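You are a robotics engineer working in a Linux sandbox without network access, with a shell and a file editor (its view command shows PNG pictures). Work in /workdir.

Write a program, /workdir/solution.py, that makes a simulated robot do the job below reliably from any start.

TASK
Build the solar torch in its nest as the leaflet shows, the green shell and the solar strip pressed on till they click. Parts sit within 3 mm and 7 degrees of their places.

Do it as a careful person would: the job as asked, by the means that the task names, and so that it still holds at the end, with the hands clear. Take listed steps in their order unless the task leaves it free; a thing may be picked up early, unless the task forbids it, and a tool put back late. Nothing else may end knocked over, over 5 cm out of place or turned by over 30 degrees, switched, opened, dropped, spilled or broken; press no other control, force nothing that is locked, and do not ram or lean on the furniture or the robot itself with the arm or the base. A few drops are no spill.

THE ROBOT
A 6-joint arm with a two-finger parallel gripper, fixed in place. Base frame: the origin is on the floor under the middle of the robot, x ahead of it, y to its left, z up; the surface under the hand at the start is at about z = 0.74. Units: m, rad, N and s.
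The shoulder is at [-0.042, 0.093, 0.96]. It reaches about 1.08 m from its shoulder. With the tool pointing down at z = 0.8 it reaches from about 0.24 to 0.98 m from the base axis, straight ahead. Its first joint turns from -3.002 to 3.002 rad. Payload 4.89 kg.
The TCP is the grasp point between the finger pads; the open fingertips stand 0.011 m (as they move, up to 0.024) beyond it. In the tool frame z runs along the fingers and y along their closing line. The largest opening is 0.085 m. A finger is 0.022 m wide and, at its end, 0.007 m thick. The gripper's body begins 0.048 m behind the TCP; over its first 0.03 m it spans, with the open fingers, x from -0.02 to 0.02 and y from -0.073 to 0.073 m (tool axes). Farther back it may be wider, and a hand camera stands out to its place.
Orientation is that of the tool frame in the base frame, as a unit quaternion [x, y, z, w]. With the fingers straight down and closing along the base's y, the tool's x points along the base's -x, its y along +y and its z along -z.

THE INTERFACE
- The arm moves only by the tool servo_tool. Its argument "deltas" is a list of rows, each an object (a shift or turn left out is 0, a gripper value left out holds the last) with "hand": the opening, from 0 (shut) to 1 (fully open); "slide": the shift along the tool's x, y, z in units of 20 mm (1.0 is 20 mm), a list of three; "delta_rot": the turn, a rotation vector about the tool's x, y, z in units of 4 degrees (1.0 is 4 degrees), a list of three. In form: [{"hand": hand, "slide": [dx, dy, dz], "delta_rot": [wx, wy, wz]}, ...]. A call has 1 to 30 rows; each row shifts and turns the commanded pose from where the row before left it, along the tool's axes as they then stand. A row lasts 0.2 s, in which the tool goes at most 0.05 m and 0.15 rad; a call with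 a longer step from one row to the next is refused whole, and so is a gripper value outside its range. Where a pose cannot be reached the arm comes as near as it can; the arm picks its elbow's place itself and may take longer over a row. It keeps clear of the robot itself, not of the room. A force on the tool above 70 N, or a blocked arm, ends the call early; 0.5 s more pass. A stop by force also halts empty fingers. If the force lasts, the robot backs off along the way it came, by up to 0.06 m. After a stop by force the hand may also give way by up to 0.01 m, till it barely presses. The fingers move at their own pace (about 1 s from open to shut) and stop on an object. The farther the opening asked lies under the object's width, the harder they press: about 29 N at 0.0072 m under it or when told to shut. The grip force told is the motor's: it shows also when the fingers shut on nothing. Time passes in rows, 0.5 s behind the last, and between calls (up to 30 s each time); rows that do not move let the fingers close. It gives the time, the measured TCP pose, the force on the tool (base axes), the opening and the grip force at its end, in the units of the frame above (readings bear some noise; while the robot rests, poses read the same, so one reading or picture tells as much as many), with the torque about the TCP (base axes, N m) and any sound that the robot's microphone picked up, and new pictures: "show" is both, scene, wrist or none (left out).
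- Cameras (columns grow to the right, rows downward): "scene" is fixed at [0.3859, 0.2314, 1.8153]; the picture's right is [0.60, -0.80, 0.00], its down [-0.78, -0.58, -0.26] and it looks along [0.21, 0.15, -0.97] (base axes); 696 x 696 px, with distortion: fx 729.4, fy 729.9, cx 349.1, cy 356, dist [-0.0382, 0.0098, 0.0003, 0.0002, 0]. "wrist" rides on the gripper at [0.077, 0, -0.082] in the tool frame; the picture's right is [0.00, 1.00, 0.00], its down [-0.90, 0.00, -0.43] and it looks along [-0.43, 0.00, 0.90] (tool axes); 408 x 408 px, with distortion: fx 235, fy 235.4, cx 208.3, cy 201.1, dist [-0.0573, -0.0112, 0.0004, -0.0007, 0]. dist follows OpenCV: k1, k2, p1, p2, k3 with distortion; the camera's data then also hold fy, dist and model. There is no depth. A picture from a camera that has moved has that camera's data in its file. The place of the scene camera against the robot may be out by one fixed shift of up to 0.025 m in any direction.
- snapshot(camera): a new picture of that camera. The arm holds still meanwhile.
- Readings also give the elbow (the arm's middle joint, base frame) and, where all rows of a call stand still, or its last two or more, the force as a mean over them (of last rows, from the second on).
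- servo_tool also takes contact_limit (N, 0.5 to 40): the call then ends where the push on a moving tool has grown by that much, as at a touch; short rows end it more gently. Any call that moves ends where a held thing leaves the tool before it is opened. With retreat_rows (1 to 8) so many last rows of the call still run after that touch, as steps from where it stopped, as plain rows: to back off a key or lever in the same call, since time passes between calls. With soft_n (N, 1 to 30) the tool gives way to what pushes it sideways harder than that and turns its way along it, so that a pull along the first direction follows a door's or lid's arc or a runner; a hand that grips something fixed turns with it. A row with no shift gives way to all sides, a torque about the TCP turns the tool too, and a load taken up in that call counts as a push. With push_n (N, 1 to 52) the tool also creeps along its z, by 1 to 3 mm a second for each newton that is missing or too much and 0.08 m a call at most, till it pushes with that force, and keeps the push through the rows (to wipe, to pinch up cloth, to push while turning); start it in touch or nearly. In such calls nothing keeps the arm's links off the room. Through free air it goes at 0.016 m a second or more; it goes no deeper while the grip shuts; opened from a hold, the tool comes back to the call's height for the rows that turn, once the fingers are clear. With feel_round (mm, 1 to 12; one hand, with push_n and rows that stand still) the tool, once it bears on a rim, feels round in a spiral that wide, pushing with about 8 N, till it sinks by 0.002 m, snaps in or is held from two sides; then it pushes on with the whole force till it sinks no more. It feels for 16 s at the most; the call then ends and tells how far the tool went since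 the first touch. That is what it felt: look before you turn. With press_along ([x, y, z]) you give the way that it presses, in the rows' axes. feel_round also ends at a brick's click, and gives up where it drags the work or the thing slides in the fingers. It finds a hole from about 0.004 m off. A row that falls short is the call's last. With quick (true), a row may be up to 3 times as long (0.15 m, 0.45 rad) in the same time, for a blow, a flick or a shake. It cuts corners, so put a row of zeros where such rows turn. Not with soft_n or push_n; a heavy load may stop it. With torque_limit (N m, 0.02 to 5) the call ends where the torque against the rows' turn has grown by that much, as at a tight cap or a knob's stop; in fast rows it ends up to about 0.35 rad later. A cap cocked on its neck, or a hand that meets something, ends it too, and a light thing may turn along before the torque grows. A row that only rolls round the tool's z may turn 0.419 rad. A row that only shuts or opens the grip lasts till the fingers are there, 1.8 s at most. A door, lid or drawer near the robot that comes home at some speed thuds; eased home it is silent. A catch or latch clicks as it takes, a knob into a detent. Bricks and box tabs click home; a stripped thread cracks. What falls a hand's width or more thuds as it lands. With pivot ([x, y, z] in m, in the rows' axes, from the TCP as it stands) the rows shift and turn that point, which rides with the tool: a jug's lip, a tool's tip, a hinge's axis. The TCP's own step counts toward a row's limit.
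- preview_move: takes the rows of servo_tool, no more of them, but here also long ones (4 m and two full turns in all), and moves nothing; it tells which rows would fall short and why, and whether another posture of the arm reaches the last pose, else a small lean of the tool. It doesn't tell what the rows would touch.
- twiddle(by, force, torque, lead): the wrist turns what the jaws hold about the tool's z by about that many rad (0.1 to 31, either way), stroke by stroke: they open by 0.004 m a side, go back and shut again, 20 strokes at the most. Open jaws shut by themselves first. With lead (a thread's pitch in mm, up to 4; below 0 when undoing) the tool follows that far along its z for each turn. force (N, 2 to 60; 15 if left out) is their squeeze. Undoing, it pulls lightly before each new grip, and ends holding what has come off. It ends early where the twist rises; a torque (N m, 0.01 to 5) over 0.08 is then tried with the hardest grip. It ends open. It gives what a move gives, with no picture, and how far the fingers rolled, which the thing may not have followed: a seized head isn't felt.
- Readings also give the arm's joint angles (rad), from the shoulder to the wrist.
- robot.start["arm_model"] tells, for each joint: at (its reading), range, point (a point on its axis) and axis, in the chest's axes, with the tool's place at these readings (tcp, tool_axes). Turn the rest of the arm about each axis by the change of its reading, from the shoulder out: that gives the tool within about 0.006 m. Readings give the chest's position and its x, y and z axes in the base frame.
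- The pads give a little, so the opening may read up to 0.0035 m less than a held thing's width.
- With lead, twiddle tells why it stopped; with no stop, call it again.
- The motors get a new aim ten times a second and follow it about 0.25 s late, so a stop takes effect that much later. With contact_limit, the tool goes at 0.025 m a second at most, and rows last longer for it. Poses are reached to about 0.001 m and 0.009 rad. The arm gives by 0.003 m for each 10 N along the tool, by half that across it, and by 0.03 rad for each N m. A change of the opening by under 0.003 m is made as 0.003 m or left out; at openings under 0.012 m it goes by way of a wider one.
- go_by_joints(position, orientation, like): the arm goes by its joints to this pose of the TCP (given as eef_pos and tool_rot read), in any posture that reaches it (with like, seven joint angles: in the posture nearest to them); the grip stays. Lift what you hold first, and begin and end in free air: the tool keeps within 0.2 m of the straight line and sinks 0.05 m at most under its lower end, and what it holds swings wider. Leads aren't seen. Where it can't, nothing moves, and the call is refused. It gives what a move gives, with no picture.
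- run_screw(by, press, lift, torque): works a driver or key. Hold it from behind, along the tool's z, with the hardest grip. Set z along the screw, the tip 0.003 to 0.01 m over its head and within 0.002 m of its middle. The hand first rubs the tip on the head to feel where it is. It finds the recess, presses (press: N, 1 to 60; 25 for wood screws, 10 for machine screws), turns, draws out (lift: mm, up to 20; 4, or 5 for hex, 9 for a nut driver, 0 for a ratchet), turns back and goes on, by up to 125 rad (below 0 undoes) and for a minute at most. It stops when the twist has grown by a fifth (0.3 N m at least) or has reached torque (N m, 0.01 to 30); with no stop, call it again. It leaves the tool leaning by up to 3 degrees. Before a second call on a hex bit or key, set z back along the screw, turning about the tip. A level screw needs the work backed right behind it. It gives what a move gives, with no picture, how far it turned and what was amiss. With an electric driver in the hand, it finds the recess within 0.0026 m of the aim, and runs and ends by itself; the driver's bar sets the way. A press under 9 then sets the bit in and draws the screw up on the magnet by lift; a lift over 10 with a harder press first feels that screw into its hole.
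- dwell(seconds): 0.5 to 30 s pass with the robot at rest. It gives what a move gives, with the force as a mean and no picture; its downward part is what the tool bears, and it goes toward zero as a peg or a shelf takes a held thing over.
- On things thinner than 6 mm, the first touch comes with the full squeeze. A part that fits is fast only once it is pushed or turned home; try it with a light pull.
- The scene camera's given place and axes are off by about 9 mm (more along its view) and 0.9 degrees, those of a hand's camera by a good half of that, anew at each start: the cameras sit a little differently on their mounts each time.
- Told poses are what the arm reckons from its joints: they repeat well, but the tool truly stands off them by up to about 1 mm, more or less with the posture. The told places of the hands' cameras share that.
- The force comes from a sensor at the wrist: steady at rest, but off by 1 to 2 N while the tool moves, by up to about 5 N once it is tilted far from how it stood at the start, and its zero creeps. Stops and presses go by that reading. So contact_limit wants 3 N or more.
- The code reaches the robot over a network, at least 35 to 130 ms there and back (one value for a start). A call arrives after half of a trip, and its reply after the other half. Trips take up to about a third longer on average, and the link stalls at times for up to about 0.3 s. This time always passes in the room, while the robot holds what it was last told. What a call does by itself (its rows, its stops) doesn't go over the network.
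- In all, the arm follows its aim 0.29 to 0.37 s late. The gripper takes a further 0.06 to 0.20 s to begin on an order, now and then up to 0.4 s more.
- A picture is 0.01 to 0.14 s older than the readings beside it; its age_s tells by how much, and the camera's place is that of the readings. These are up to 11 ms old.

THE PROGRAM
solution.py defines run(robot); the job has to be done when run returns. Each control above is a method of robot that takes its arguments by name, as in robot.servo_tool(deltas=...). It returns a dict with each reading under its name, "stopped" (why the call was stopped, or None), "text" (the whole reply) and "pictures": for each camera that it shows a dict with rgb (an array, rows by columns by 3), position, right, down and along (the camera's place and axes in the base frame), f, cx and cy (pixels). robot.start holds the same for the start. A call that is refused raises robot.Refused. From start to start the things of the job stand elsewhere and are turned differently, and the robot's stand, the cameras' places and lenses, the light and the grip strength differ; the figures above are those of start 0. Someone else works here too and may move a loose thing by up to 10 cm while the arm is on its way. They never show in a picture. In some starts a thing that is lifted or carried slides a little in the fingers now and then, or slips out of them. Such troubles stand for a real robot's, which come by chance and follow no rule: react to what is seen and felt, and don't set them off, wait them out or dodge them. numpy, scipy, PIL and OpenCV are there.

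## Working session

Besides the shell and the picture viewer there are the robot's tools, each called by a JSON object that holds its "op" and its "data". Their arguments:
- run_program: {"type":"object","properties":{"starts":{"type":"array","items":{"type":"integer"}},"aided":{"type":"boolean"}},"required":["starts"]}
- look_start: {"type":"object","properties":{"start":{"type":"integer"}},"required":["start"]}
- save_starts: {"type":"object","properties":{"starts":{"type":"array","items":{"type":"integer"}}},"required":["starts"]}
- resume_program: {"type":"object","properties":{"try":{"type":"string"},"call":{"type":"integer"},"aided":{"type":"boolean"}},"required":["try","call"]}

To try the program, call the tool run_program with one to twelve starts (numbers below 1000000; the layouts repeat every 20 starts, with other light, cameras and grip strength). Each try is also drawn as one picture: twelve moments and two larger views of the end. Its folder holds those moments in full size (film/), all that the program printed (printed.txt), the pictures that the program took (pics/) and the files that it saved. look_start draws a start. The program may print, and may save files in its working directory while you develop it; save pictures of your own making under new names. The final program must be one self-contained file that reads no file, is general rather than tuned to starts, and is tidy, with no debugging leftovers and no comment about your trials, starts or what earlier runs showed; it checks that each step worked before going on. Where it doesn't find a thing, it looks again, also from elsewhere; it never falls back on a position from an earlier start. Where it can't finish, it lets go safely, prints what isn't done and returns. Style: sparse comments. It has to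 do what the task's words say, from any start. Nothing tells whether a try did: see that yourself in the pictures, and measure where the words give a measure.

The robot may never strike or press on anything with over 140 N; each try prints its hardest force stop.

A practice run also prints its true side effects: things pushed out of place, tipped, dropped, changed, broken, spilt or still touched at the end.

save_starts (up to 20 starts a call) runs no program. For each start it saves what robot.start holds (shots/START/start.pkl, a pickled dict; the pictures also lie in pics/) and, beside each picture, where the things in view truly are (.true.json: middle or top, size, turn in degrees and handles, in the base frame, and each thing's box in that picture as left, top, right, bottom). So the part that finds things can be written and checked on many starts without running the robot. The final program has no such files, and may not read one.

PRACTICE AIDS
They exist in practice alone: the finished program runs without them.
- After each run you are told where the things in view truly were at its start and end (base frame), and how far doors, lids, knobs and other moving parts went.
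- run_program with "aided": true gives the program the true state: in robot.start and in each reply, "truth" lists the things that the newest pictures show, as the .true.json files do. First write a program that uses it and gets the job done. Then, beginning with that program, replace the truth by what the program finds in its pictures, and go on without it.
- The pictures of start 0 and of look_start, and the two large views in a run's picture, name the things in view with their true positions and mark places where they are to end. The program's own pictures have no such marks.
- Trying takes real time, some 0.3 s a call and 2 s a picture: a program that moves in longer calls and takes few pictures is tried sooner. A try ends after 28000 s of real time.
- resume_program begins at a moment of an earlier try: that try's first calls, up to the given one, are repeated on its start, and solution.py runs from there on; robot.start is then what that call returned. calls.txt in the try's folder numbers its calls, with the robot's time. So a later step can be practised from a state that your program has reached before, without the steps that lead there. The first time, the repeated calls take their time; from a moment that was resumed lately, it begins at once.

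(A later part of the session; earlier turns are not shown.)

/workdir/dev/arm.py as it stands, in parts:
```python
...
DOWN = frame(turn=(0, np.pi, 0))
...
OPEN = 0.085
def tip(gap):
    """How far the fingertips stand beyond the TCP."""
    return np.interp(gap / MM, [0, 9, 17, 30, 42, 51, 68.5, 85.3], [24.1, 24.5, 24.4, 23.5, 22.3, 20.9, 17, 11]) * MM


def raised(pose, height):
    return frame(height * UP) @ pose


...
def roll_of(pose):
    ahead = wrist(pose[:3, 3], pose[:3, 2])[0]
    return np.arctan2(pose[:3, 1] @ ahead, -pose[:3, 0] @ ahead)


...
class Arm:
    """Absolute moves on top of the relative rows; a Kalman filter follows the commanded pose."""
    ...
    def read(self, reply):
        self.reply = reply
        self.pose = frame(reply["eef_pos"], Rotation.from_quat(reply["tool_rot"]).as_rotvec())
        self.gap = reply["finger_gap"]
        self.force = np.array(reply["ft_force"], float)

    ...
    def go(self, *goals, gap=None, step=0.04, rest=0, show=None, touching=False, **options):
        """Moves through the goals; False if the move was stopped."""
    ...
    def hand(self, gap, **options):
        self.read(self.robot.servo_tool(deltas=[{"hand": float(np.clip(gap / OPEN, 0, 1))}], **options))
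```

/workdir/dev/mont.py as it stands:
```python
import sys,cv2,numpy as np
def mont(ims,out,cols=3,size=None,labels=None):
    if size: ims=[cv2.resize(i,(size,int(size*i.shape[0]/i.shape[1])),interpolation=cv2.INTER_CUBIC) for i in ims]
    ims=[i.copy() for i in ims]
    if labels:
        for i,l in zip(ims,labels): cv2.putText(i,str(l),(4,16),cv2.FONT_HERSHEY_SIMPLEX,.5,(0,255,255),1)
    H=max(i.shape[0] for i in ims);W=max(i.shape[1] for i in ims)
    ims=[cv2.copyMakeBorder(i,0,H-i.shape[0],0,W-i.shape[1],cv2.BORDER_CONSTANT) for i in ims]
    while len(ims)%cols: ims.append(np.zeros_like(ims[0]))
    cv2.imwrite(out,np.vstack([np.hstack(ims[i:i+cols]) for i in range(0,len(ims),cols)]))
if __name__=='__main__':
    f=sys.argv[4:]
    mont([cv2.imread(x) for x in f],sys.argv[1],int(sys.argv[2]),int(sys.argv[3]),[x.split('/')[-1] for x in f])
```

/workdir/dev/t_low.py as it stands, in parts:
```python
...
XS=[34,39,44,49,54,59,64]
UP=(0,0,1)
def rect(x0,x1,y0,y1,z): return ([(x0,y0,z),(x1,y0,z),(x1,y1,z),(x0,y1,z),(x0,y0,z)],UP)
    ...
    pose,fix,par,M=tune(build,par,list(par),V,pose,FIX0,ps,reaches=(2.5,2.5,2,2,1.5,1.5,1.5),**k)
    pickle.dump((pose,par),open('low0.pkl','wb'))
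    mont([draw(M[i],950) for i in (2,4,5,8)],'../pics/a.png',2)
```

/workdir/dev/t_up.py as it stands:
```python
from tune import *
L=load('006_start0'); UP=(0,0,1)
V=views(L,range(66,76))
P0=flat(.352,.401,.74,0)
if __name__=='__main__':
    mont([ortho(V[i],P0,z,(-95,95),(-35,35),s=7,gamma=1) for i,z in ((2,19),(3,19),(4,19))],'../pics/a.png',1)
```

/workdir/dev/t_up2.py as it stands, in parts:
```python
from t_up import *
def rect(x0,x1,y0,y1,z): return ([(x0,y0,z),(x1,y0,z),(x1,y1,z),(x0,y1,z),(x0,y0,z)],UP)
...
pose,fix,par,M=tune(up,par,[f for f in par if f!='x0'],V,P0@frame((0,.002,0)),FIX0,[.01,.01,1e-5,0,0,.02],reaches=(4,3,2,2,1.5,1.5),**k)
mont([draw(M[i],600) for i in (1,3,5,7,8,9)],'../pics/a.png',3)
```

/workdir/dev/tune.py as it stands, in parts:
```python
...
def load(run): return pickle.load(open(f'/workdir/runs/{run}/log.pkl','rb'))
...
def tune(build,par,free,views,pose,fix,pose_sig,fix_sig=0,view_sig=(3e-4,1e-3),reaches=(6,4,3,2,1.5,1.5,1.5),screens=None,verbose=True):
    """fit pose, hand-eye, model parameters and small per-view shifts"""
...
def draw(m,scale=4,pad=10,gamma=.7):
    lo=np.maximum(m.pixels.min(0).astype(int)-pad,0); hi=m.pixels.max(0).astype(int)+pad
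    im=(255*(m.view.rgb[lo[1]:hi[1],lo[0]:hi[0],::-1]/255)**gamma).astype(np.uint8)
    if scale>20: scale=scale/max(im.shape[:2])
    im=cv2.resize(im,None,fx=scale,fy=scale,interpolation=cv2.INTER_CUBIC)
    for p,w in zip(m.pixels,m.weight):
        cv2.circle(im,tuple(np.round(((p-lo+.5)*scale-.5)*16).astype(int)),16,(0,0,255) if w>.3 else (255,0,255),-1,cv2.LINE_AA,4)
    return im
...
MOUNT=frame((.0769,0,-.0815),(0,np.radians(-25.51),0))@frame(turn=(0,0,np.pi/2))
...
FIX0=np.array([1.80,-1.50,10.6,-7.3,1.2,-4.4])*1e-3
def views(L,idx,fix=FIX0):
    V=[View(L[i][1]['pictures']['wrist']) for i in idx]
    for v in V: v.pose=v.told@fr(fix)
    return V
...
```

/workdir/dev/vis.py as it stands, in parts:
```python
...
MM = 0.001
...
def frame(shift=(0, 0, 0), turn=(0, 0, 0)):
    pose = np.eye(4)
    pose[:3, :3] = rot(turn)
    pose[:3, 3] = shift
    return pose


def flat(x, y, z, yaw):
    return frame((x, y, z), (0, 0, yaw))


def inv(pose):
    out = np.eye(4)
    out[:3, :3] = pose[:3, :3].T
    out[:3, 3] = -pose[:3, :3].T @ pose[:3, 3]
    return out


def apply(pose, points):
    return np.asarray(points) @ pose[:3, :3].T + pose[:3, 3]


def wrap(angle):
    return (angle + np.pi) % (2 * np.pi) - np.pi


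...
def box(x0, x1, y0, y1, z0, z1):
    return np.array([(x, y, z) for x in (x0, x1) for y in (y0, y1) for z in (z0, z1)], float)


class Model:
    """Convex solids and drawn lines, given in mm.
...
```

View /workdir/pics/a.png

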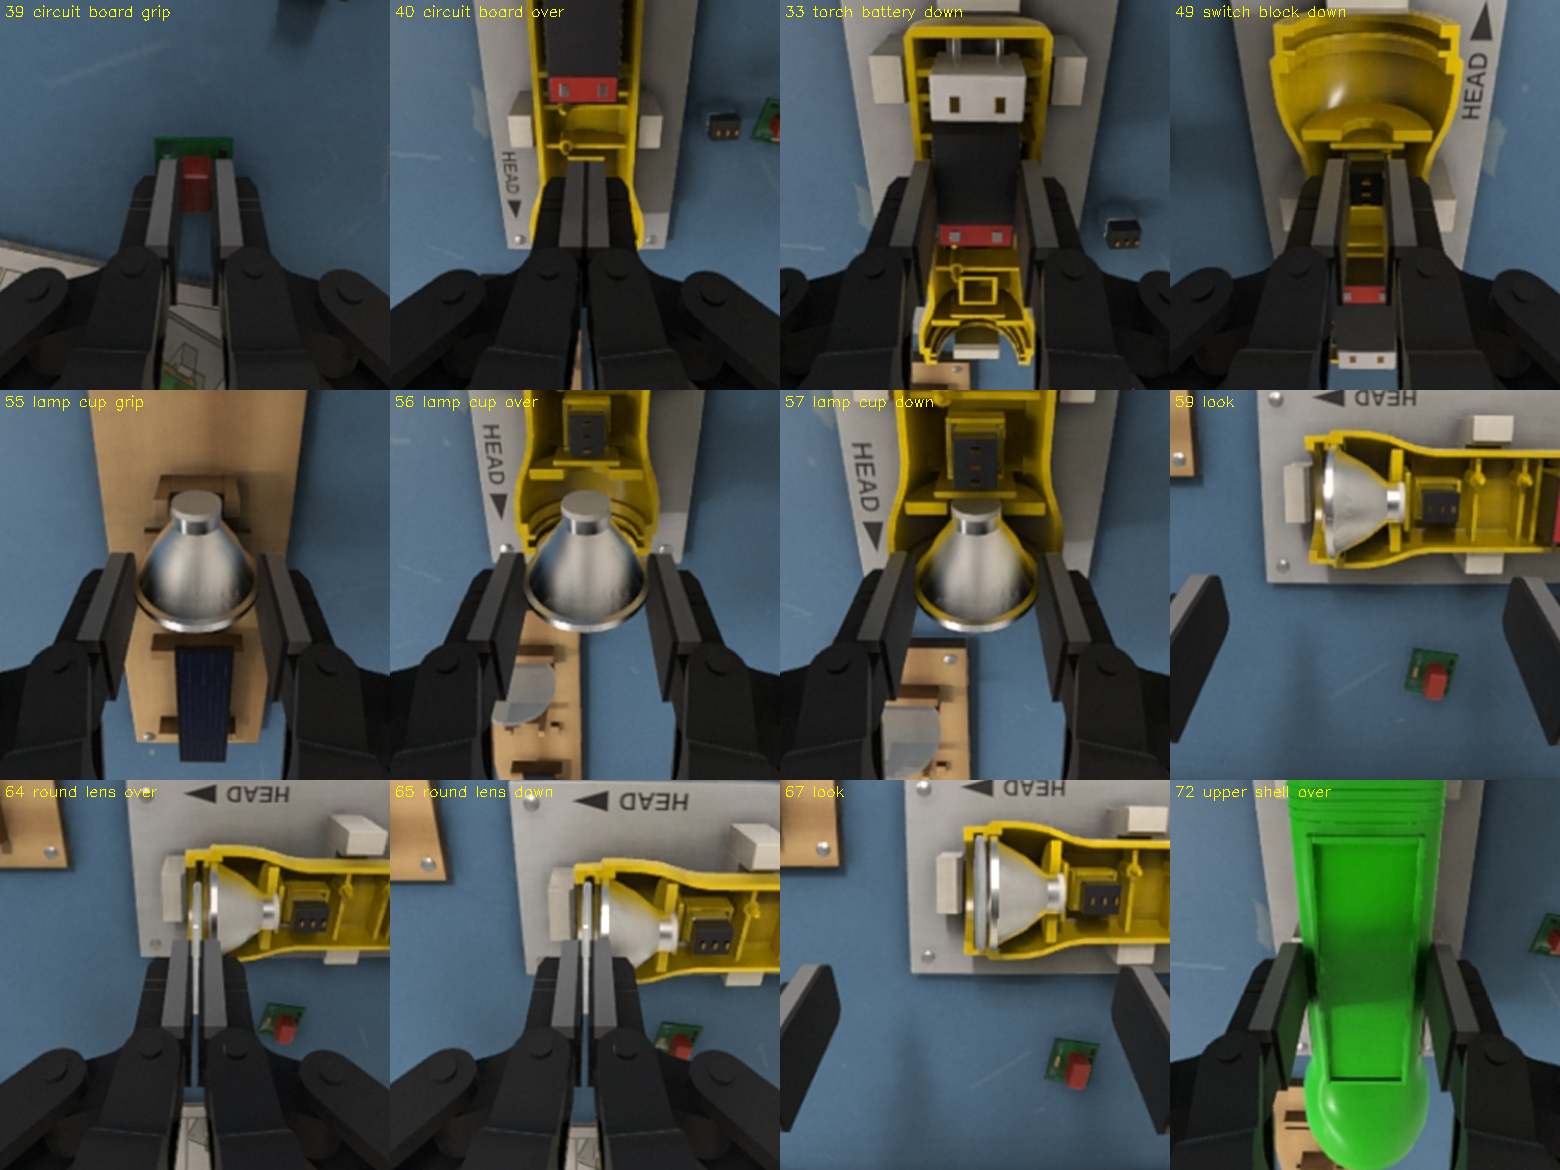

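```bash
cd /workdir/dev; cat > t1.py <<'E'
from tune import *
import t_low
L=load('007_start0')
pose,par=pickle.load(open('low0.pkl','rb'))
par['zr']=par['cz']=0; par['x3']=-2.1; par['z3']=par['z4']=-1.2
k=dict(view_sig=(1.5e-4,3e-4),screens=fing); ps=[.01,.01,.005,0.05,0.03,.02]
V=views(L,range(8,20))
P=flat(.5997,.3747,.7795,-np.pi/4)
pose,fix,par,M=tune(t_low.build,par,[],V,P,FIX0,ps,reaches=(4,3,2,2,1.5,1.5),**k)
pose,fix,par,M=tune(t_low.build,par,[k for k in par if k not in('zr','cz')],V,pose,FIX0,ps,reaches=(2,2,1.5,1.5,1.5),**k)
print((inv(P)@pose)[:3,3]*1e3)
pickle.dump((pose,par),open('low1.pkl','wb'))
mont([draw(M[i],800) for i in (1,4,9,11)],'../pics/a.png',2)
exec(open('t_up2.py').read().split('k=dict')[0].replace('from t_up import *','UP=(0,0,1)'))
par.update(h=17.2,d=3.85,e=3.9,h49=25,g0=-11.5,g1=31.4,f0=-56.4,f1=33.9,fw=13.3,fz=18.3,xs=73.7,xe=84.4)
G=flat(-.011,0,.002+.0223,0)@frame(turn=(0,np.pi,0))
for i in (70,71,72,73):
    v=views(L,[i])[0]; v.told=G@MOUNT
    print(i,L[i][1]['finger_gap']); g=L[i][1]['finger_gap']*500
    F=Model([(box(-12,12,s*g,s*75,-60,23),0,0) for s in (1,-1)])
    tune(up,par,[],[v],np.eye(4),FIX0,[.005,.002,.005,.05,.1,.02],reaches=(12,10,8,6,4,3,2,1.5),view_sig=(1e-8,1e-8),screens=lambda v,f:[(F,inv(MOUNT@f),0.001)])
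E
python t1.py | grep -v "view shifts\|^$" | sed 's/fix.*//'
```

```text
med [0.233 0.25  0.308 0.314 0.192 0.242 0.232 0.234 0.218 0.199 0.288 0.265]
pose [598.93  375.082 779.104] [  2.901  -0.051 -44.887] 
med [0.123 0.125 0.177 0.134 0.159 0.151 0.139 0.108 0.152 0.128 0.143 0.16 ]
pose [599.261 374.73  779.859] [  2.836  -0.031 -44.886] 
w=20.95(0.04), w34=20.98(0.03), w39=21.72(0.10), w44=23.07(0.11), w49=25.10(0.11), w54=26.75(0.12), w59=27.67(0.12), w64=28.11(0.11), wh=28.16(0.14), xs=74.10(0.22), wb=26.32(0.10), xi=-80.86(0.06), wi=18.53(0.02), xe=84.38(0.17), wl=20.57(0.17), g1=80.78(0.20), g0=77.00(0.21), gy=23.72(0.16), ry=20.50(0.54), r0=75.14(0.26), sy=22.94(0.12), s0=69.90(0.17), xa_=-69.71(0.10), xb_=-61.57(0.11), xc_=-47.71(0.11), xd_=-17.72(0.10), yr=13.38(0.19), c0=46.86(0.10), c1=50.93(0.11), cy0=8.36(0.13), cy1=20.80(0.13), x1=-56.84(0.06), x2=-8.69(0.07), x3=-2.74(0.08), x4=16.33(0.09), x5=44.26(0.11), t=2.05(0.03), z1=-2.87(0.11), z2=-2.86(0.10), z3=-2.90(0.12), z4=-2.90(0.12), z5=-2.54(0.16), p0=22.57(0.10), p1=41.05(0.12), py=8.31(0.05), q0=24.25(0.11), q1=39.48(0.13), qy=6.49(0.06), pz=-3.99(0.08)
[-0.331 -0.289  0.359]
70 0.0536
med [0.251]
pose [-0.821  0.703  1.716] [-0.267 -0.003 -0.499] 
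71 0.0367
med [0.608]
pose [-0.519  0.29   1.434] [0.333 0.046 1.448] 
72 0.0397
med [0.431]
pose [-0.46   0.161 -5.558] [ 0.53  -1.598 -0.02 ] 
73 0.0399
med [0.274]
pose [-0.738  0.235 -5.08 ] [ 1.234 -0.135 -0.214] 
```

View /workdir/pics/a.png

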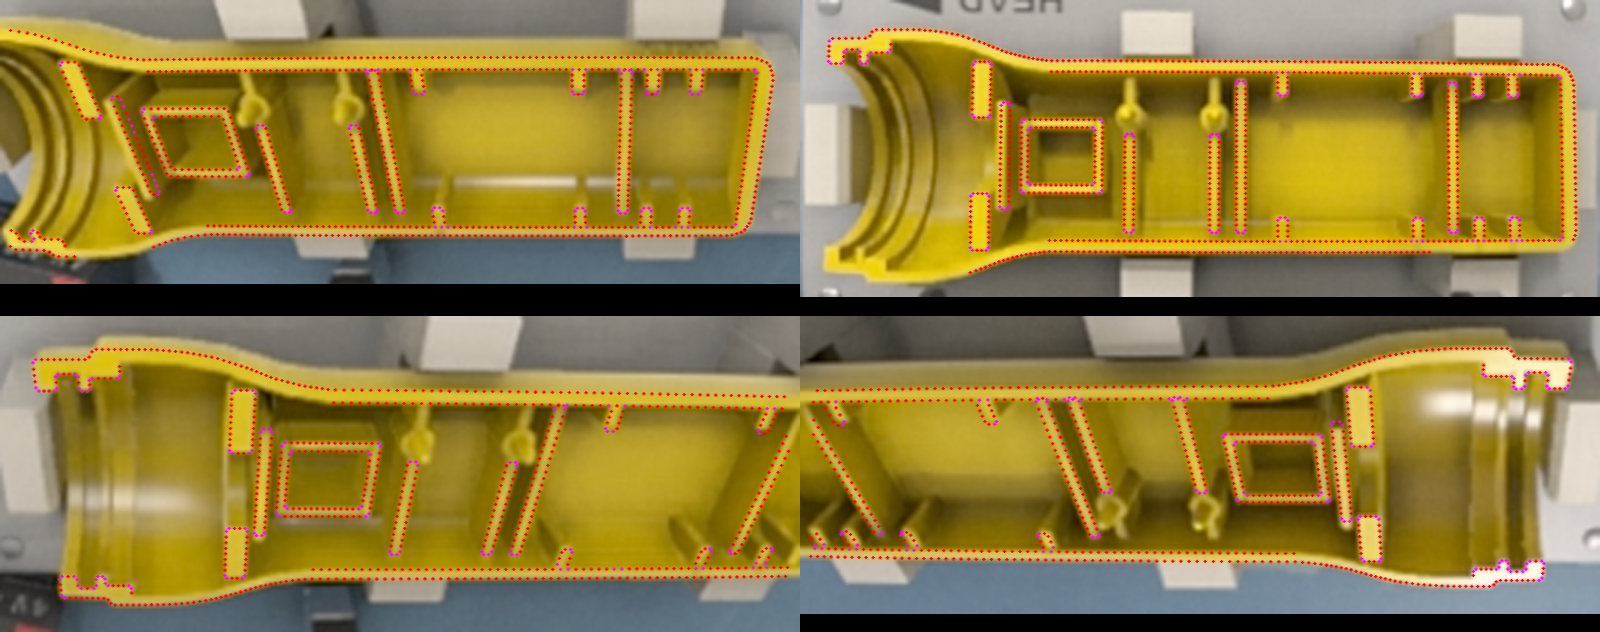

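```bash
cd /workdir/dev; cat > x2.py <<'E'
import pickle
np.set_printoptions(linewidth=200, suppress=True, precision=1)
def run(robot):
    a = Arm(robot); log = []; d = np.radians
    T = {t['name']: t for t in robot.start['truth']}
    nest = flat(.5994, .3736, .7402, d(-45)); torch = raised(nest, .040)
    def rec(tag, quiet=False):
        r = a.reply; log.append((tag, r))
        for t in r.get('truth') or []: T[t['name']] = t
        if not quiet: print(len(log) - 1, tag, 'tcp', (inv(torch) @ a.pose)[:3, 3] * 1e3, 'gap', r['finger_gap'], r['finger_force'], 'F', a.force @ torch[:3, :3], (r['stopped'] or '')[:80], [l for l in r['text'].split('\n') if 'heard' in l])
    def tell(n):
        t = T[n]; print('   ', n, apply(inv(torch), t['centre']) * 1e3, t['yaw'], t['tilt'], t.get('foot_top_z'))
    def look(c, yaw, tilt, dist):
        P = flat(*c, yaw) @ DOWN @ frame(turn=(0, d(tilt), 0)); P = P @ frame(-(MOUNT @ [0, 0, dist, 1])[:3])
        a.go(P, rest=1, show='wrist', gap=OPEN); rec('look', True)
    for n, cx, z0, tilt, gx, tz, w, turn, sx, sz in [
        ('lower shell', 1, .7632, -4.4, -11, -12, 42, 0, 0, 0),
        ('charging pin block', -4, .74, 0, 0, 13.5, 26, 0, -65.5, -13),
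        ('torch battery', 0, .74, 0, 0, 13.5, 26, 0, -32.8, -13),
        ('circuit board', 0, .74, 0, 0, 6, 10, 0, 6.8, -3),
        ('switch block', 0, .74, 0, 0, 13, 12, 0, 31.8, -13),
        ('lamp cup', 0, .7708, 0, 12.7, -3, 45, 0, 60.2, -1),
        ('round lens', 0, .7706, 0, 0, -3, 45, 0, 78.9, -1),
        ('upper shell', 0, .74, 0, -24, 2, 42, 0, 0, 0),
        ('solar strip', 0, .758, 0, 0, 0., 25, 0, -11.4, 16)]:
      for attempt in range(3):
        for k in range(2):
            look(T[n]['centre'], d(45), 10, .16)
        if n == 'switch block':
            for yaw, tl in ((0, 25), (45, -10), (90, 0), (-45, -10), (-90, 0), (-135, -10)): look(T[n]['centre'], d(yaw), tl, .135)
        t = T[n]; yaw = d(t['yaw']) if n not in ('lamp cup', 'round lens') else d(-45)
        if n == 'switch block' and abs(wrap(yaw - d(-45))) > 1.6: yaw += np.pi
        P = flat(*t['centre'][:2], z0, yaw) @ frame((-cx * MM, 0, 0), (0, d(tilt), 0))
        S = torch @ frame((sx * MM, 0, sz * MM))
        G = [flat(gx * MM, 0.00085 * (n == 'circuit board'), tz * MM + tip(w * MM), d(turn + f)) @ DOWN for f in (0, 180)]
        G = min(G, key=lambda g: max(abs(roll_of(P @ g)), abs(roll_of(S @ g))))
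        a.go(raised(P @ G, .05), gap=(w + 12) * MM)
        a.go(raised(P @ G, .02)); a.go(P @ G, step=.004, contact_limit=5, show='wrist'); rec(n + ' pre')
        a.hand(0, show='wrist'); rec(n + ' grip')
        ok = a.go(raised(P @ G, .02), step=.01) and a.go(raised(P @ G, .06), raised(S @ G, .05)) and a.go(raised(S @ G, .028), rest=2, show='wrist'); rec(n + ' over')
        if ok: break
        a.go(raised(a.aim, .03))
      h = {'lower shell': .016, 'charging pin block': .016, 'torch battery': .016, 'circuit board': .009, 'switch block': .013, 'lamp cup': .013, 'round lens': .013, 'upper shell': .010, 'solar strip': .007}[n]
      for ax in (0, 1):
        out = []
        for off in (-2, -1, 1, 2):
            Q = S @ frame(np.eye(3)[ax] * off * MM) @ G
            a.go(raised(Q, h)); a.go(raised(Q, -.002), step=.002, contact_limit=5)
            e = (inv(torch) @ a.pose - inv(torch) @ S @ G)[:3, 3] * 1e3
            out.append('%.1f:z%.1f F%s' % (e[ax], e[2], a.force @ torch[:3, :3]))
            a.go(raised(a.aim, h - e[2] * MM), step=.006)
        print('   ', 'xy'[ax], ' | '.join(out))
      a.go(raised(S @ G, h), show='wrist'); rec(n + ' over')
      a.go(raised(S @ G, -.004), step=.002, contact_limit=4, show='wrist'); rec(n + ' down'); print('    off seat', (inv(torch) @ a.pose - inv(torch) @ S @ G)[:3, 3] * 1e3); tell(n)
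      a.hand((w + 8) * MM)
      a.go(raised(a.aim, .02), step=.01); a.go(raised(a.aim, .03))
      if n == 'lower shell':
            Q = torch @ frame((-.030, 0, tip(.034))) @ DOWN
            a.go(raised(Q, .02), gap=.034, rest=3); a.go(raised(Q, .005)); a.go(raised(Q, -.006), step=.002, contact_limit=10); rec('level')
            a.go(raised(Q, .05))
      look(apply(S, [0, 0, 0]), d(45), 15, .15); tell(n)
      look(apply(S, [0, 0, 0]), d(-45), 0, .15)
      if n in ('upper shell', 'solar strip'):
            Q = torch @ frame((-.0114, 0, .019 + tip(0))) @ DOWN
            a.go(raised(Q, .03), gap=0); a.go(raised(Q, .006))
            a.go(raised(Q, -.006), step=.002, contact_limit=4); rec('touch')
            for f in (15, 20, 25, 30):
                a.go(rest=6, push_n=f, touching=True); rec('push %d' % f)
            a.go(raised(Q, .05)); look(apply(S, [0, 0, 0]), d(45), 15, .15); tell(n)
    pickle.dump(log, open('log.pkl', 'wb'))
E
cat vis.py arm.py x2.py > ../solution.py
```

```text
(no output)
```

{"op": "run_program", "data": {"starts": [0], "aided": true}}

```text
start 0: the program ran to its end; ended at 636 s after 388 calls; force stops 0; side effects: none; picture: runs/008_start0/film.png
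truly, at the start (base frame, m): lower shell middle [0.568, 0.514, 0.75], turned -34.0 degrees; charging pin block middle [0.792, 0.212, 0.751], turned 149.0 degrees; torch battery middle [0.726, 0.336, 0.751], turned 118.0 degrees; circuit board middle [0.721, 0.454, 0.747], turned 61.0 degrees; switch block middle [0.661, 0.409, 0.75], turned -132.0 degrees; lamp cup middle [0.743, 0.173, 0.771], turned -135.0 degrees; round lens middle [0.699, 0.218, 0.771], turned -45.0 degrees; upper shell middle [0.506, 0.736, 0.754], turned 87.0 degrees; solar strip middle [0.818, 0.103, 0.76], turned -45.0 degrees
truly, at the end (base frame, m): lower shell middle [0.601, 0.374, 0.767], turned -45.0 degrees; round lens middle [0.616, 0.279, 0.748], turned -57.0 degrees; upper shell middle [0.601, 0.374, 0.794], turned -45.0 degrees; solar strip middle [0.593, 0.383, 0.798], turned -45.0 degrees; leaflet middle [0.867, 0.519, 0.873], turned -44.0 degrees
]
    x -2.5:z-0.3 F[-0.1  0.3  0.4] | 0.2:z1.1 F[0.7 0.3 1.4] | 0.6:z1.0 F[0.1 0.3 1.2] | 2.2:z1.0 F[-0.5  0.8  1.2]
    y -1.8:z1.0 F[-0.1  0.   0.9] | -0.9:z1.2 F[-0.5  0.4  0.9] | 1.1:z1.1 F[0.6 0.4 1.2] | 1.1:z0.8 F[0.1 0.1 1. ]
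75 upper shell over tcp [-23.9   0.4  34.4] gap 0.0407 29.4 F [ 0.3 -0.   0.2]  []
76 upper shell down tcp [-23.9   0.6  25.4] gap 0.0407 28.3 F [-0.1  0.5  1.3] stopped in row 7: the force on the tool changed by as much as was asked; the com []
    off seat [0.1 0.6 1.1]
    upper shell [-0.6 -0.  14.8] -45.0 0 [0.781, 0.809]
    upper shell [-0.6 -0.  14.8] -45.0 0 [0.781, 0.809]
79 touch tcp [-11.7   0.1  41.9] gap 0.0 19.0 F [-0.1  0.   1.3] stopped in row 7: the force on the tool changed by as much as was asked; the com []
80 push 15 tcp [-11.5   1.3  41.3] gap 0.0 19.3 F [-0.6 -0.4 15.7]  []
81 push 20 tcp [-11.3   1.4  41.1] gap 0.0 19.2 F [-0.4  0.1 19.8]  []
82 push 25 tcp [-11.2   1.4  40.1] gap 0.0 19.2 F [-1.4 -1.6 24. ]  ['heard: snap']
83 push 30 tcp [-11.    1.6  40. ] gap 0.0 18.7 F [-1.8 -2.6 28.8]  []
    upper shell [ 0.1  2.1 13.8] -45.0 2 [0.779, 0.809]
87 solar strip pre tcp [345.6 -37.    1.6] gap 0.0372 0.1 F [-0.3  0.   0.6]  []
88 solar strip grip tcp [345.5 -36.9   1.5] gap 0.0248 28.8 F [-0.1 -0.4  0.3]  []
89 solar strip over tcp [-11.7  -0.2  67.3] gap 0.0248 28.5 F [-0.4  0.4  0.6]  []
    x -2.5:z2.6 F[-0.3 -0.3  1.3] | -1.2:z2.9 F[-0.3 -0.3  1.7] | 1.7:z2.9 F[-0.1  0.1  1.6] | 1.6:z3.0 F[0.1 0.1 1.5]
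    y -1.8:z2.6 F[-0.1 -0.3  1. ] | -0.3:z2.7 F[-0.1  0.   1.1] | 0.5:z3.0 F[-0.2 -0.5  1.2] | 1.5:z3.0 F[-0.2 -0.5  1.3]
90 solar strip over tcp [-12.2   0.6  47.2] gap 0.0248 28.7 F [-0.1 -0.1  0.5]  []
91 solar strip down tcp [-11.2   0.8  42.5] gap 0.0248 28.5 F [0.  0.1 1.2] stopped in row 5: the force on the tool changed by as much as was asked; the com []
    off seat [0.2 0.8 2.7]
    solar strip [-11.2   0.7  20.8] -45.0 1 [0.799, 0.803]
    solar strip [-11.2   0.7  19.8] -45.0 0 [0.798, 0.801]
94 touch tcp [-11.4  -0.1  45. ] gap 0.0 19.2 F [-0.2 -0.2  1. ] stopped in row 4: the force on the tool changed by as much as was asked; the com []
95 push 15 tcp [-11.5   0.6  44.4] gap 0.0 19.1 F [-0.8 -0.6 15.2]  []
96 push 20 tcp [-11.2   0.5  43.1] gap 0.0 18.6 F [-1.6 -1.8 19.9]  ['heard: snap']
97 push 25 tcp [-11.3   0.7  43. ] gap 0.0 19.4 F [-2.  -2.5 24.4]  []
98 push 30 tcp [-11.2   1.2  42.9] gap 0.0 19.8 F [-2.4 -4.1 31. ]  []
    solar strip [-11.2   2.1  17.8] -45.0 2 [0.797, 0.8]
```

```bash
cd /workdir; sed 's/: the force on the tool changed.*\[/ [/' runs/008_start0/printed.txt | grep -v " pre \| grip " | cut -c1-200 | head -75
```

```text
4 lower shell over tcp [-10.5   0.2  38.6] gap 0.0376 28.5 F [0.3 0.4 0. ]  []
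    x -0.5:z3.3 F[ 2.5  0.2 -1.1] | -0.5:z0.6 F[0.1 0.4 0.1] | 0.6:z0.7 F[-0.1  0.1 -0.2] | 2.4:z13.2 F[-0.1  0.5 -0.2]
    y -1.6:z2.6 F[-0.5  0.1  0.4] | -1.6:z2.6 F[-0.1  0.6  0.7] | 0.5:z10.2 F[ 0.   0.  -0.5] | 1.7:z3.7 F[-0.2  0.4  0.2]
5 lower shell over tcp [-10.6   0.7  26. ] gap 0.0376 29.0 F [ 0.1  0.1 -0.5]  []
6 lower shell down tcp [-11.    0.   20.9] gap 0.0376 28.3 F [-0.3 -0.1  0.2] stopped in row 5 []
    off seat [-0.   0.  10.6]
    lower shell [ 0.8  0.  -2.2] -45.0 3 [0.758, 0.798]
7 level tcp [-30.1   0.4  22.5] gap 0.034 0.3 F [-0.3 -0.3  2.6] stopped in row 6 []
    lower shell [ -0.6  -0.  -13.2] -45.0 3 [0.751, 0.784]
14 charging pin block over tcp [-65.8  -0.6  51.8] gap 0.026 28.9 F [0.5 0.2 0.1]  []
    x -1.7:z2.6 F[0.6 0.3 0.3] | -1.5:z2.7 F[ 0.1 -0.1  0.4] | 1.4:z12.1 F[0.  0.4 1.7] | 2.6:z12.1 F[-0.1  0.   1.1]
    y -1.6:z2.9 F[ 0.1 -0.1  0.7] | -1.0:z2.8 F[ 0.5 -0.1  0.4] | 1.1:z2.8 F[0.4 0.3 0.3] | 2.0:z12.5 F[ 0.4 -0.4 -0.1]
15 charging pin block over tcp [-65.8  -0.   40. ] gap 0.026 29.2 F [-0.4  0.2 -0.3]  []
16 charging pin block down tcp [-65.3   0.2  26.9] gap 0.026 28.9 F [0.2 0.4 0.2] stopped in row 9 []
    off seat [0.2 0.2 2.6]
    charging pin block [-69.2   0.7  -2.2] -45.0 0 [0.767, 0.788]
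    charging pin block [-69.2   0.7  -2.2] -45.0 0 [0.767, 0.788]
23 torch battery over tcp [-33.1   0.   52. ] gap 0.026 28.2 F [ 0.1 -0.1  0.1]  []
    x -2.1:z10.0 F[ 0.6 -0.2  1.7] | -0.9:z0.4 F[ 0.5 -0.4  0.7] | 0.6:z0.5 F[-0.4  0.4  0.1] | 2.2:z10.1 F[0.1 0.1 1. ]
    y -2.1:z11.5 F[ 0.1 -0.2  1. ] | -1.0:z0.3 F[0.4 0.4 0.6] | 1.0:z0.6 F[0.  0.1 0. ] | 1.4:z-1.4 F[-0.1 -1.1  0.4]
24 torch battery over tcp [-33.6   0.2  40.3] gap 0.026 29.2 F [ 0.1  0.1 -0.3]  []
25 torch battery down tcp [-33.4   0.8  22.9] gap 0.026 28.8 F [0.1 0.5 0.5] stopped in row 11 []
    off seat [-0.6  0.8 -1.4]
    torch battery [-32.4   0.7  -1.2] -45.0 1 [0.767, 0.79]
    torch battery [-33.1  -0.   -2.2] -45.0 3 [0.767, 0.79]
32 circuit board over tcp [ 6.7  1.1 55.2] gap 0.0101 28.9 F [-0.1 -0.1  0.2]  []
    x -2.3:z4.8 F[-0.4 -0.2  1.6] | -0.2:z-0.3 F[-0.2 -1.1  4.2] | 0.8:z-0.1 F[ 0.1 -0.   1.5] | 1.9:z5.1 F[-0.1  0.2  1.1]
    y -1.7:z-0.2 F[-0.1  0.4  3.5] | -0.9:z0.1 F[ 0.1 -0.3  1.4] | 1.0:z5.0 F[-0.1  0.   1.5] | 2.5:z4.9 F[0.4 0.2 1.6]
33 circuit board over tcp [ 6.9  0.4 36.6] gap 0.0101 28.7 F [ 0.6  0.2 -0.1]  []
34 circuit board down tcp [ 6.7  0.5 27.3] gap 0.0101 28.7 F [ 0.3 -0.1  1.1] stopped in row 7 []
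    off seat [-0.1 -0.4 -0.2]
    circuit board [ 7.2 -0.7  3.8] -45.0 0 [0.777, 0.79]
    circuit board [ 7.2 -0.7  3.8] -45.0 0 [0.777, 0.791]
47 switch block over tcp [31.4  0.1 52.4] gap 0.0115 28.6 F [-0.4  0.3  0.2]  []
    x -2.1:z1.2 F[0.8 0.4 1. ] | -0.7:z1.1 F[0.3 0.3 0.9] | 0.8:z1.0 F[0.1 0.2 0.4] | 1.7:z9.6 F[0.6 0.4 0.8]
    y -2.1:z9.4 F[0.1 0.9 1. ] | -0.8:z1.2 F[0.1 0.4 0.5] | 0.2:z1.1 F[ 0.2 -0.1  0.7] | 2.5:z9.4 F[0.2 0.4 1. ]
48 switch block over tcp [32.1 -0.6 37.8] gap 0.0115 28.7 F [ 0.1 -0.  -0.1]  []
49 switch block down tcp [32.  -0.8 25.4] gap 0.0115 28.5 F [0.  0.4 0. ] stopped in row 9 []
    off seat [ 0.2 -0.8  0.9]
    switch block [32.7 -0.7 -3.2] -45.0 0 [0.767, 0.787]
    switch block [32.7  0.7 -3.2] -45.0 3 [0.767, 0.787]
56 lamp cup over tcp [72.9 -0.1 45.5] gap 0.0407 26.0 F [ 0.1 -0.  -0.1]  []
    x -2.3:z4.2 F[ 0.1 -0.   2.3] | -1.5:z4.4 F[-0.1  0.2  1.8] | 0.6:z4.3 F[0.  0.7 0.9] | 2.2:z4.1 F[-0.5  0.1  2. ]
    y -1.8:z4.3 F[-0.1  0.5  1.8] | -0.9:z4.2 F[-0.1  0.   1.7] | 1.2:z4.3 F[-0.7  0.3  2.2] | 2.1:z4.4 F[-0.2 -0.1  1.8]
57 lamp cup over tcp [72.7 -0.  30.6] gap 0.0407 26.0 F [-0.4  0.1  0.1]  []
58 lamp cup down tcp [72.6  0.1 22.2] gap 0.0407 26.6 F [-0.1  0.4  1.2] stopped in row 7 []
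    off seat [-0.3  0.1  4.4]
    lamp cup [60.2  0.   4.8] 136.0 99 [0.761, 0.81]
    lamp cup [60.2  1.4  0.8] 148.0 116 [0.753, 0.81]
65 round lens over tcp [79.6  0.4 47.1] gap 0.0451 28.4 F [ 2.3 -0.9  5.2]  []
    x -1.3:z16.2 F[ 0.2 -0.1  3.5] | -1.3:z16.0 F[0.6 0.6 4. ] | 1.0:z15.2 F[0.  0.8 3.8] | 2.2:z14.6 F[0.  0.  2.5]
    y -1.6:z15.7 F[0.1 1.1 2.9] | -1.3:z15.6 F[0.6 0.3 2.9] | 0.7:z15.5 F[ 0.4 -0.1  3.3] | 1.1:z15.0 F[0.4 0.6 3.9]
66 round lens over tcp [79.2  0.7 32.8] gap 0.0451 28.0 F [ 0.6  1.1 10.6]  []
67 round lens down tcp [79.   0.8 33.1] gap 0.0451 28.5 F [-0.8 -0.1  2.6] stopped in row 3 []
    off seat [ 0.1  0.8 15.3]
    round lens [78.6  1.4 15.8] -45.0 51 [0.777, 0.814]
    round lens [ 78.6 -55.2 -32.2] -57.0 17 [0.739, 0.757]
74 upper shell over tcp [-24.7  -0.1  52.1] gap 0.0403 29.5 F [-0.  -0.1 -0.1]  []
    x -2.5:z-0.3 F[-0.1  0.3  0.4] | 0.2:z1.1 F[0.7 0.3 1.4] | 0.6:z1.0 F[0.1 0.3 1.2] | 2.2:z1.0 F[-0.5  0.8  1.2]
    y -1.8:z1.0 F[-0.1  0.   0.9] | -0.9:z1.2 F[-0.5  0.4  0.9] | 1.1:z1.1 F[0.6 0.4 1.2] | 1.1:z0.8 F[0.1 0.1 1. ]
75 upper shell over tcp [-23.9   0.4  34.4] gap 0.0407 29.4 F [ 0.3 -0.   0.2]  []
76 upper shell down tcp [-23.9   0.6  25.4] gap 0.0407 28.3 F [-0.1  0.5  1.3] stopped in row 7 []
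    off seat [0.1 0.6 1.1]
    upper shell [-0.6 -0.  14.8] -45.0 0 [0.781, 0.809]
    upper shell [-0.6 -0.  14.8] -45.0 0 [0.781, 0.809]
79 touch tcp [-11.7   0.1  41.9] gap 0.0 19.0 F [-0.1  0.   1.3] stopped in row 7 []
80 push 15 tcp [-11.5   1.3  41.3] gap 0.0 19.3 F [-0.6 -0.4 15.7]  []
81 push 20 tcp [-11.3   1.4  41.1] gap 0.0 19.2 F [-0.4  0.1 19.8]  []
82 push 25 tcp [-11.2   1.4  40.1] gap 0.0 19.2 F [-1.4 -1.6 24. ]  ['heard: snap']
83 push 30 tcp [-11.    1.6  40. ] gap 0.0 18.7 F [-1.8 -2.6 28.8]  []
    upper shell [ 0.1  2.1 13.8] -45.0 2 [0.779, 0.809]
89 solar strip over tcp [-11.7  -0.2  67.3] gap 0.0248 28.5 F [-0.4  0.4  0.6]  []
    x -2.5:z2.6 F[-0.3 -0.3  1.3] | -1.2:z2.9 F[-0.3 -0.3  1.7] | 1.7:z2.9 F[-0.1  0.1  1.6] | 1.6:z3.0 F[0.1 0.1 1.5]
    y -1.8:z2.6 F[-0.1 -0.3  1. ] | -0.3:z2.7 F[-0.1  0.   1.1] | 0.5:z3.0 F[-0.2 -0.5  1.2] | 1.5:z3.0 F[-0.2 -0.5  1.3]
90 solar strip over tcp [-12.2   0.6  47.2] gap 0.0248 28.7 F [-0.1 -0.1  0.5]  []
```

```bash
cd /workdir/dev; ls -l --time-style=full-iso ../runs/007_start0/ ../runs/008_start0 | cut -c30-; ls -l --time-style=full-iso x1.py x2.py | cut -c30-; ls ../runs/007_start0/pics | wc -l; cat > t1.py <<'E'
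from tune import *
L=load('008_start0')
ids=(6,8,55,56,58,59,60,64)
ims=[cv2.resize(L[i][1]['pictures']['wrist']['rgb'][110:370,74:334,::-1],None,fx=1.5,fy=1.5,interpolation=cv2.INTER_CUBIC) for i in ids]
mont(ims,'../pics/a.png',4,labels=[f'{i} {L[i][0]}' for i in ids])
for i in (53,54,55,56,57,58): print([(t['centre'],t['yaw'],t['tilt']) for t in L[i][1]['truth'] if t['name']=='lamp cup'])
E
python t1.py
```

```text
3463 1970-01-01 00:00:00.000000000 +0000 calls.txt
4096 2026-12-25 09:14:03.781143497 +0000 film
1600 1970-01-01 00:00:00.000000000 +0000 film.png
9112 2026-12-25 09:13:42.497142479 +0000 log.pkl
2288 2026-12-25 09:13:42.467487621 +0000 pics
4743 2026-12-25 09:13:42.473142478 +0000 printed.txt
7753 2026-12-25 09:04:37.657312032 +0000 solution.py



8755 1970-01-01 00:00:00.000000000 +0000 calls.txt
4096 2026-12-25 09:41:43.589222846 +0000 film
0003 1970-01-01 00:00:00.000000000 +0000 film.png
9062 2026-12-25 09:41:12.601221365 +0000 log.pkl
2288 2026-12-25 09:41:12.567173557 +0000 pics
8995 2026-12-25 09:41:12.573221363 +0000 printed.txt
8616 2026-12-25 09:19:18.944720010 +0000 solution.py
 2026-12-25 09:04:08.093115019 +0000 x1.py
 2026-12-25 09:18:40.781182142 +0000 x2.py
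176
[([0.743, 0.173, 0.771], -135.0, 90)]
[([0.743, 0.173, 0.771], -135.0, 90)]
[([0.743, 0.173, 0.771], -162.0, 90)]
[([0.642, 0.331, 0.807], -162.0, 90)]
[([0.642, 0.331, 0.794], 136.0, 99)]
[([0.642, 0.331, 0.785], 136.0, 99)]
```

View /workdir/pics/a.png

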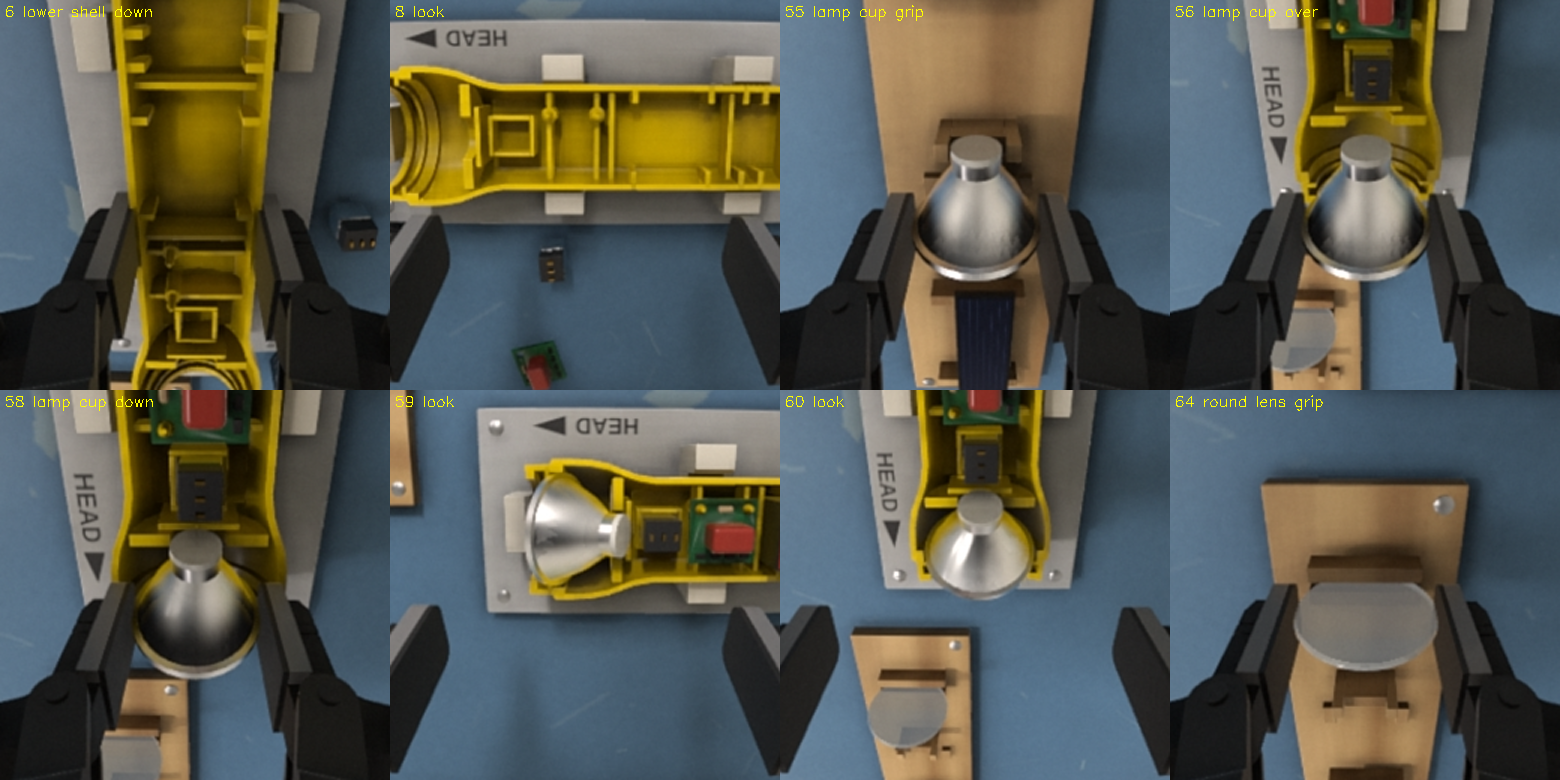

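```bash
cd /workdir/dev; cat > t1.py <<'E'
from tune import *
import json
ims=[]
for s in range(20):
    st=pickle.load(open(f'../shots/{s}/start.pkl','rb')); p=st['pictures']['wrist']; im=p['rgb']
    f=im.astype(float); m=(f[...,2]>f[...,0]*1.25)&(f[...,1]>f[...,0]*1.1)&(f[...,2]>f[...,1])
    t=np.median(f[m],0); 
    print(s,st['eef_pos'],round(m.mean(),2),t,np.log(t/t[1])[[0,2]],'finger',np.median(f[370:400,5:40].reshape(-1,3),0),'noise',np.median(np.abs(f[...,1]-cv2.GaussianBlur(f[...,1],(0,0),1.5))[m]).round(2), np.round(Rotation.from_quat(st['tool_rot']).as_rotvec(),2))
    ims.append(im[...,::-1])
mont(ims,'../pics/a.png',5,size=330,labels=list(range(20)))
E
python t1.py
```

```text
0 [0.2652, 0.4223, 1.0567] 0.65 [ 68.  91. 109.] [-0.291  0.18 ] finger [31. 30. 28.] noise 0.63 [-0.    3.14  0.  ]
1 [0.3749, 0.3388, 1.0868] 0.56 [ 68.  96. 119.] [-0.345  0.215] finger [19. 20. 19.] noise 0.57 [0.   3.14 0.  ]
2 [0.5503, -0.1092, 1.0911] 0.59 [ 63.  86. 107.] [-0.311  0.218] finger [32. 33. 34.] noise 0.72 [-0.    3.14  0.  ]
3 [0.5878, -0.0823, 1.0848] 0.53 [ 64.  90. 110.] [-0.341  0.201] finger [19. 20. 20.] noise 1.53 [0.   3.14 0.  ]
4 [0.4639, 0.2032, 1.061] 0.6 [ 67.  94. 119.] [-0.339  0.236] finger [20. 20. 20.] noise 1.59 [0.   3.14 0.  ]
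5 [0.5628, 0.1806, 1.0605] 0.56 [ 85. 117. 145.] [-0.32   0.215] finger [26. 26. 26.] noise 1.14 [0.   3.14 0.  ]
6 [0.4731, -0.0676, 1.0233] 0.55 [ 65.  93. 117.] [-0.358  0.23 ] finger [31. 32. 34.] noise 1.12 [-0.01  3.14  0.  ]
7 [0.2349, 0.4991, 1.0648] 0.62 [ 62.  86. 102.] [-0.327  0.171] finger [15. 15. 14.] noise 1.28 [-0.   -3.14 -0.  ]
8 [0.6014, -0.1609, 1.0006] 0.62 [ 65.  94. 118.] [-0.369  0.227] finger [32. 32. 33.] noise 0.67 [0.   3.14 0.  ]
9 [0.5007, -0.0142, 0.9994] 0.61 [ 69. 101. 128.] [-0.381  0.237] finger [23. 26. 29.] noise 0.86 [0.   3.14 0.  ]
10 [0.5394, -0.3236, 1.0114] 0.46 [ 66. 111. 145.] [-0.52   0.267] finger [24. 25. 25.] noise 0.66 [0.   3.14 0.  ]
11 [0.5925, 0.1094, 1.0558] 0.57 [ 71.  97. 121.] [-0.312  0.221] finger [24. 24. 26.] noise 0.63 [0.   3.14 0.  ]
12 [0.5127, 0.2822, 1.0444] 0.62 [ 69.  97. 121.] [-0.341  0.221] finger [23. 23. 23.] noise 1.27 [0.   3.14 0.  ]
13 [0.1325, 0.6197, 1.0168] 0.51 [55. 73. 90.] [-0.283  0.209] finger [11. 13. 12.] noise 1.45 [0.   3.14 0.  ]
14 [0.5138, 0.3771, 1.0327] 0.66 [ 71. 101. 129.] [-0.352  0.245] finger [26. 25. 24.] noise 0.87 [0.   3.14 0.  ]
15 [0.5531, -0.0913, 1.0754] 0.57 [57. 79. 98.] [-0.326  0.216] finger [16. 16. 15.] noise 1.32 [0.   3.14 0.  ]
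16 [0.548, 0.2845, 1.0114] 0.58 [ 68.  92. 111.] [-0.302  0.188] finger [26. 27. 28.] noise 0.85 [0.   3.14 0.  ]
17 [0.6051, -0.0323, 1.0693] 0.61 [ 62.  88. 111.] [-0.35   0.232] finger [28. 29. 30.] noise 0.79 [ 0.    3.14 -0.  ]
18 [-0.0144, 0.4571, 1.0555] 0.59 [ 90. 123. 148.] [-0.312  0.185] finger [29. 30. 30.] noise 0.99 [0.   3.14 0.  ]
19 [0.5385, -0.1481, 1.0344] 0.57 [ 73. 103. 128.] [-0.344  0.217] finger [49.5 53.  51.5] noise 1.7 [0.   3.14 0.  ]
```

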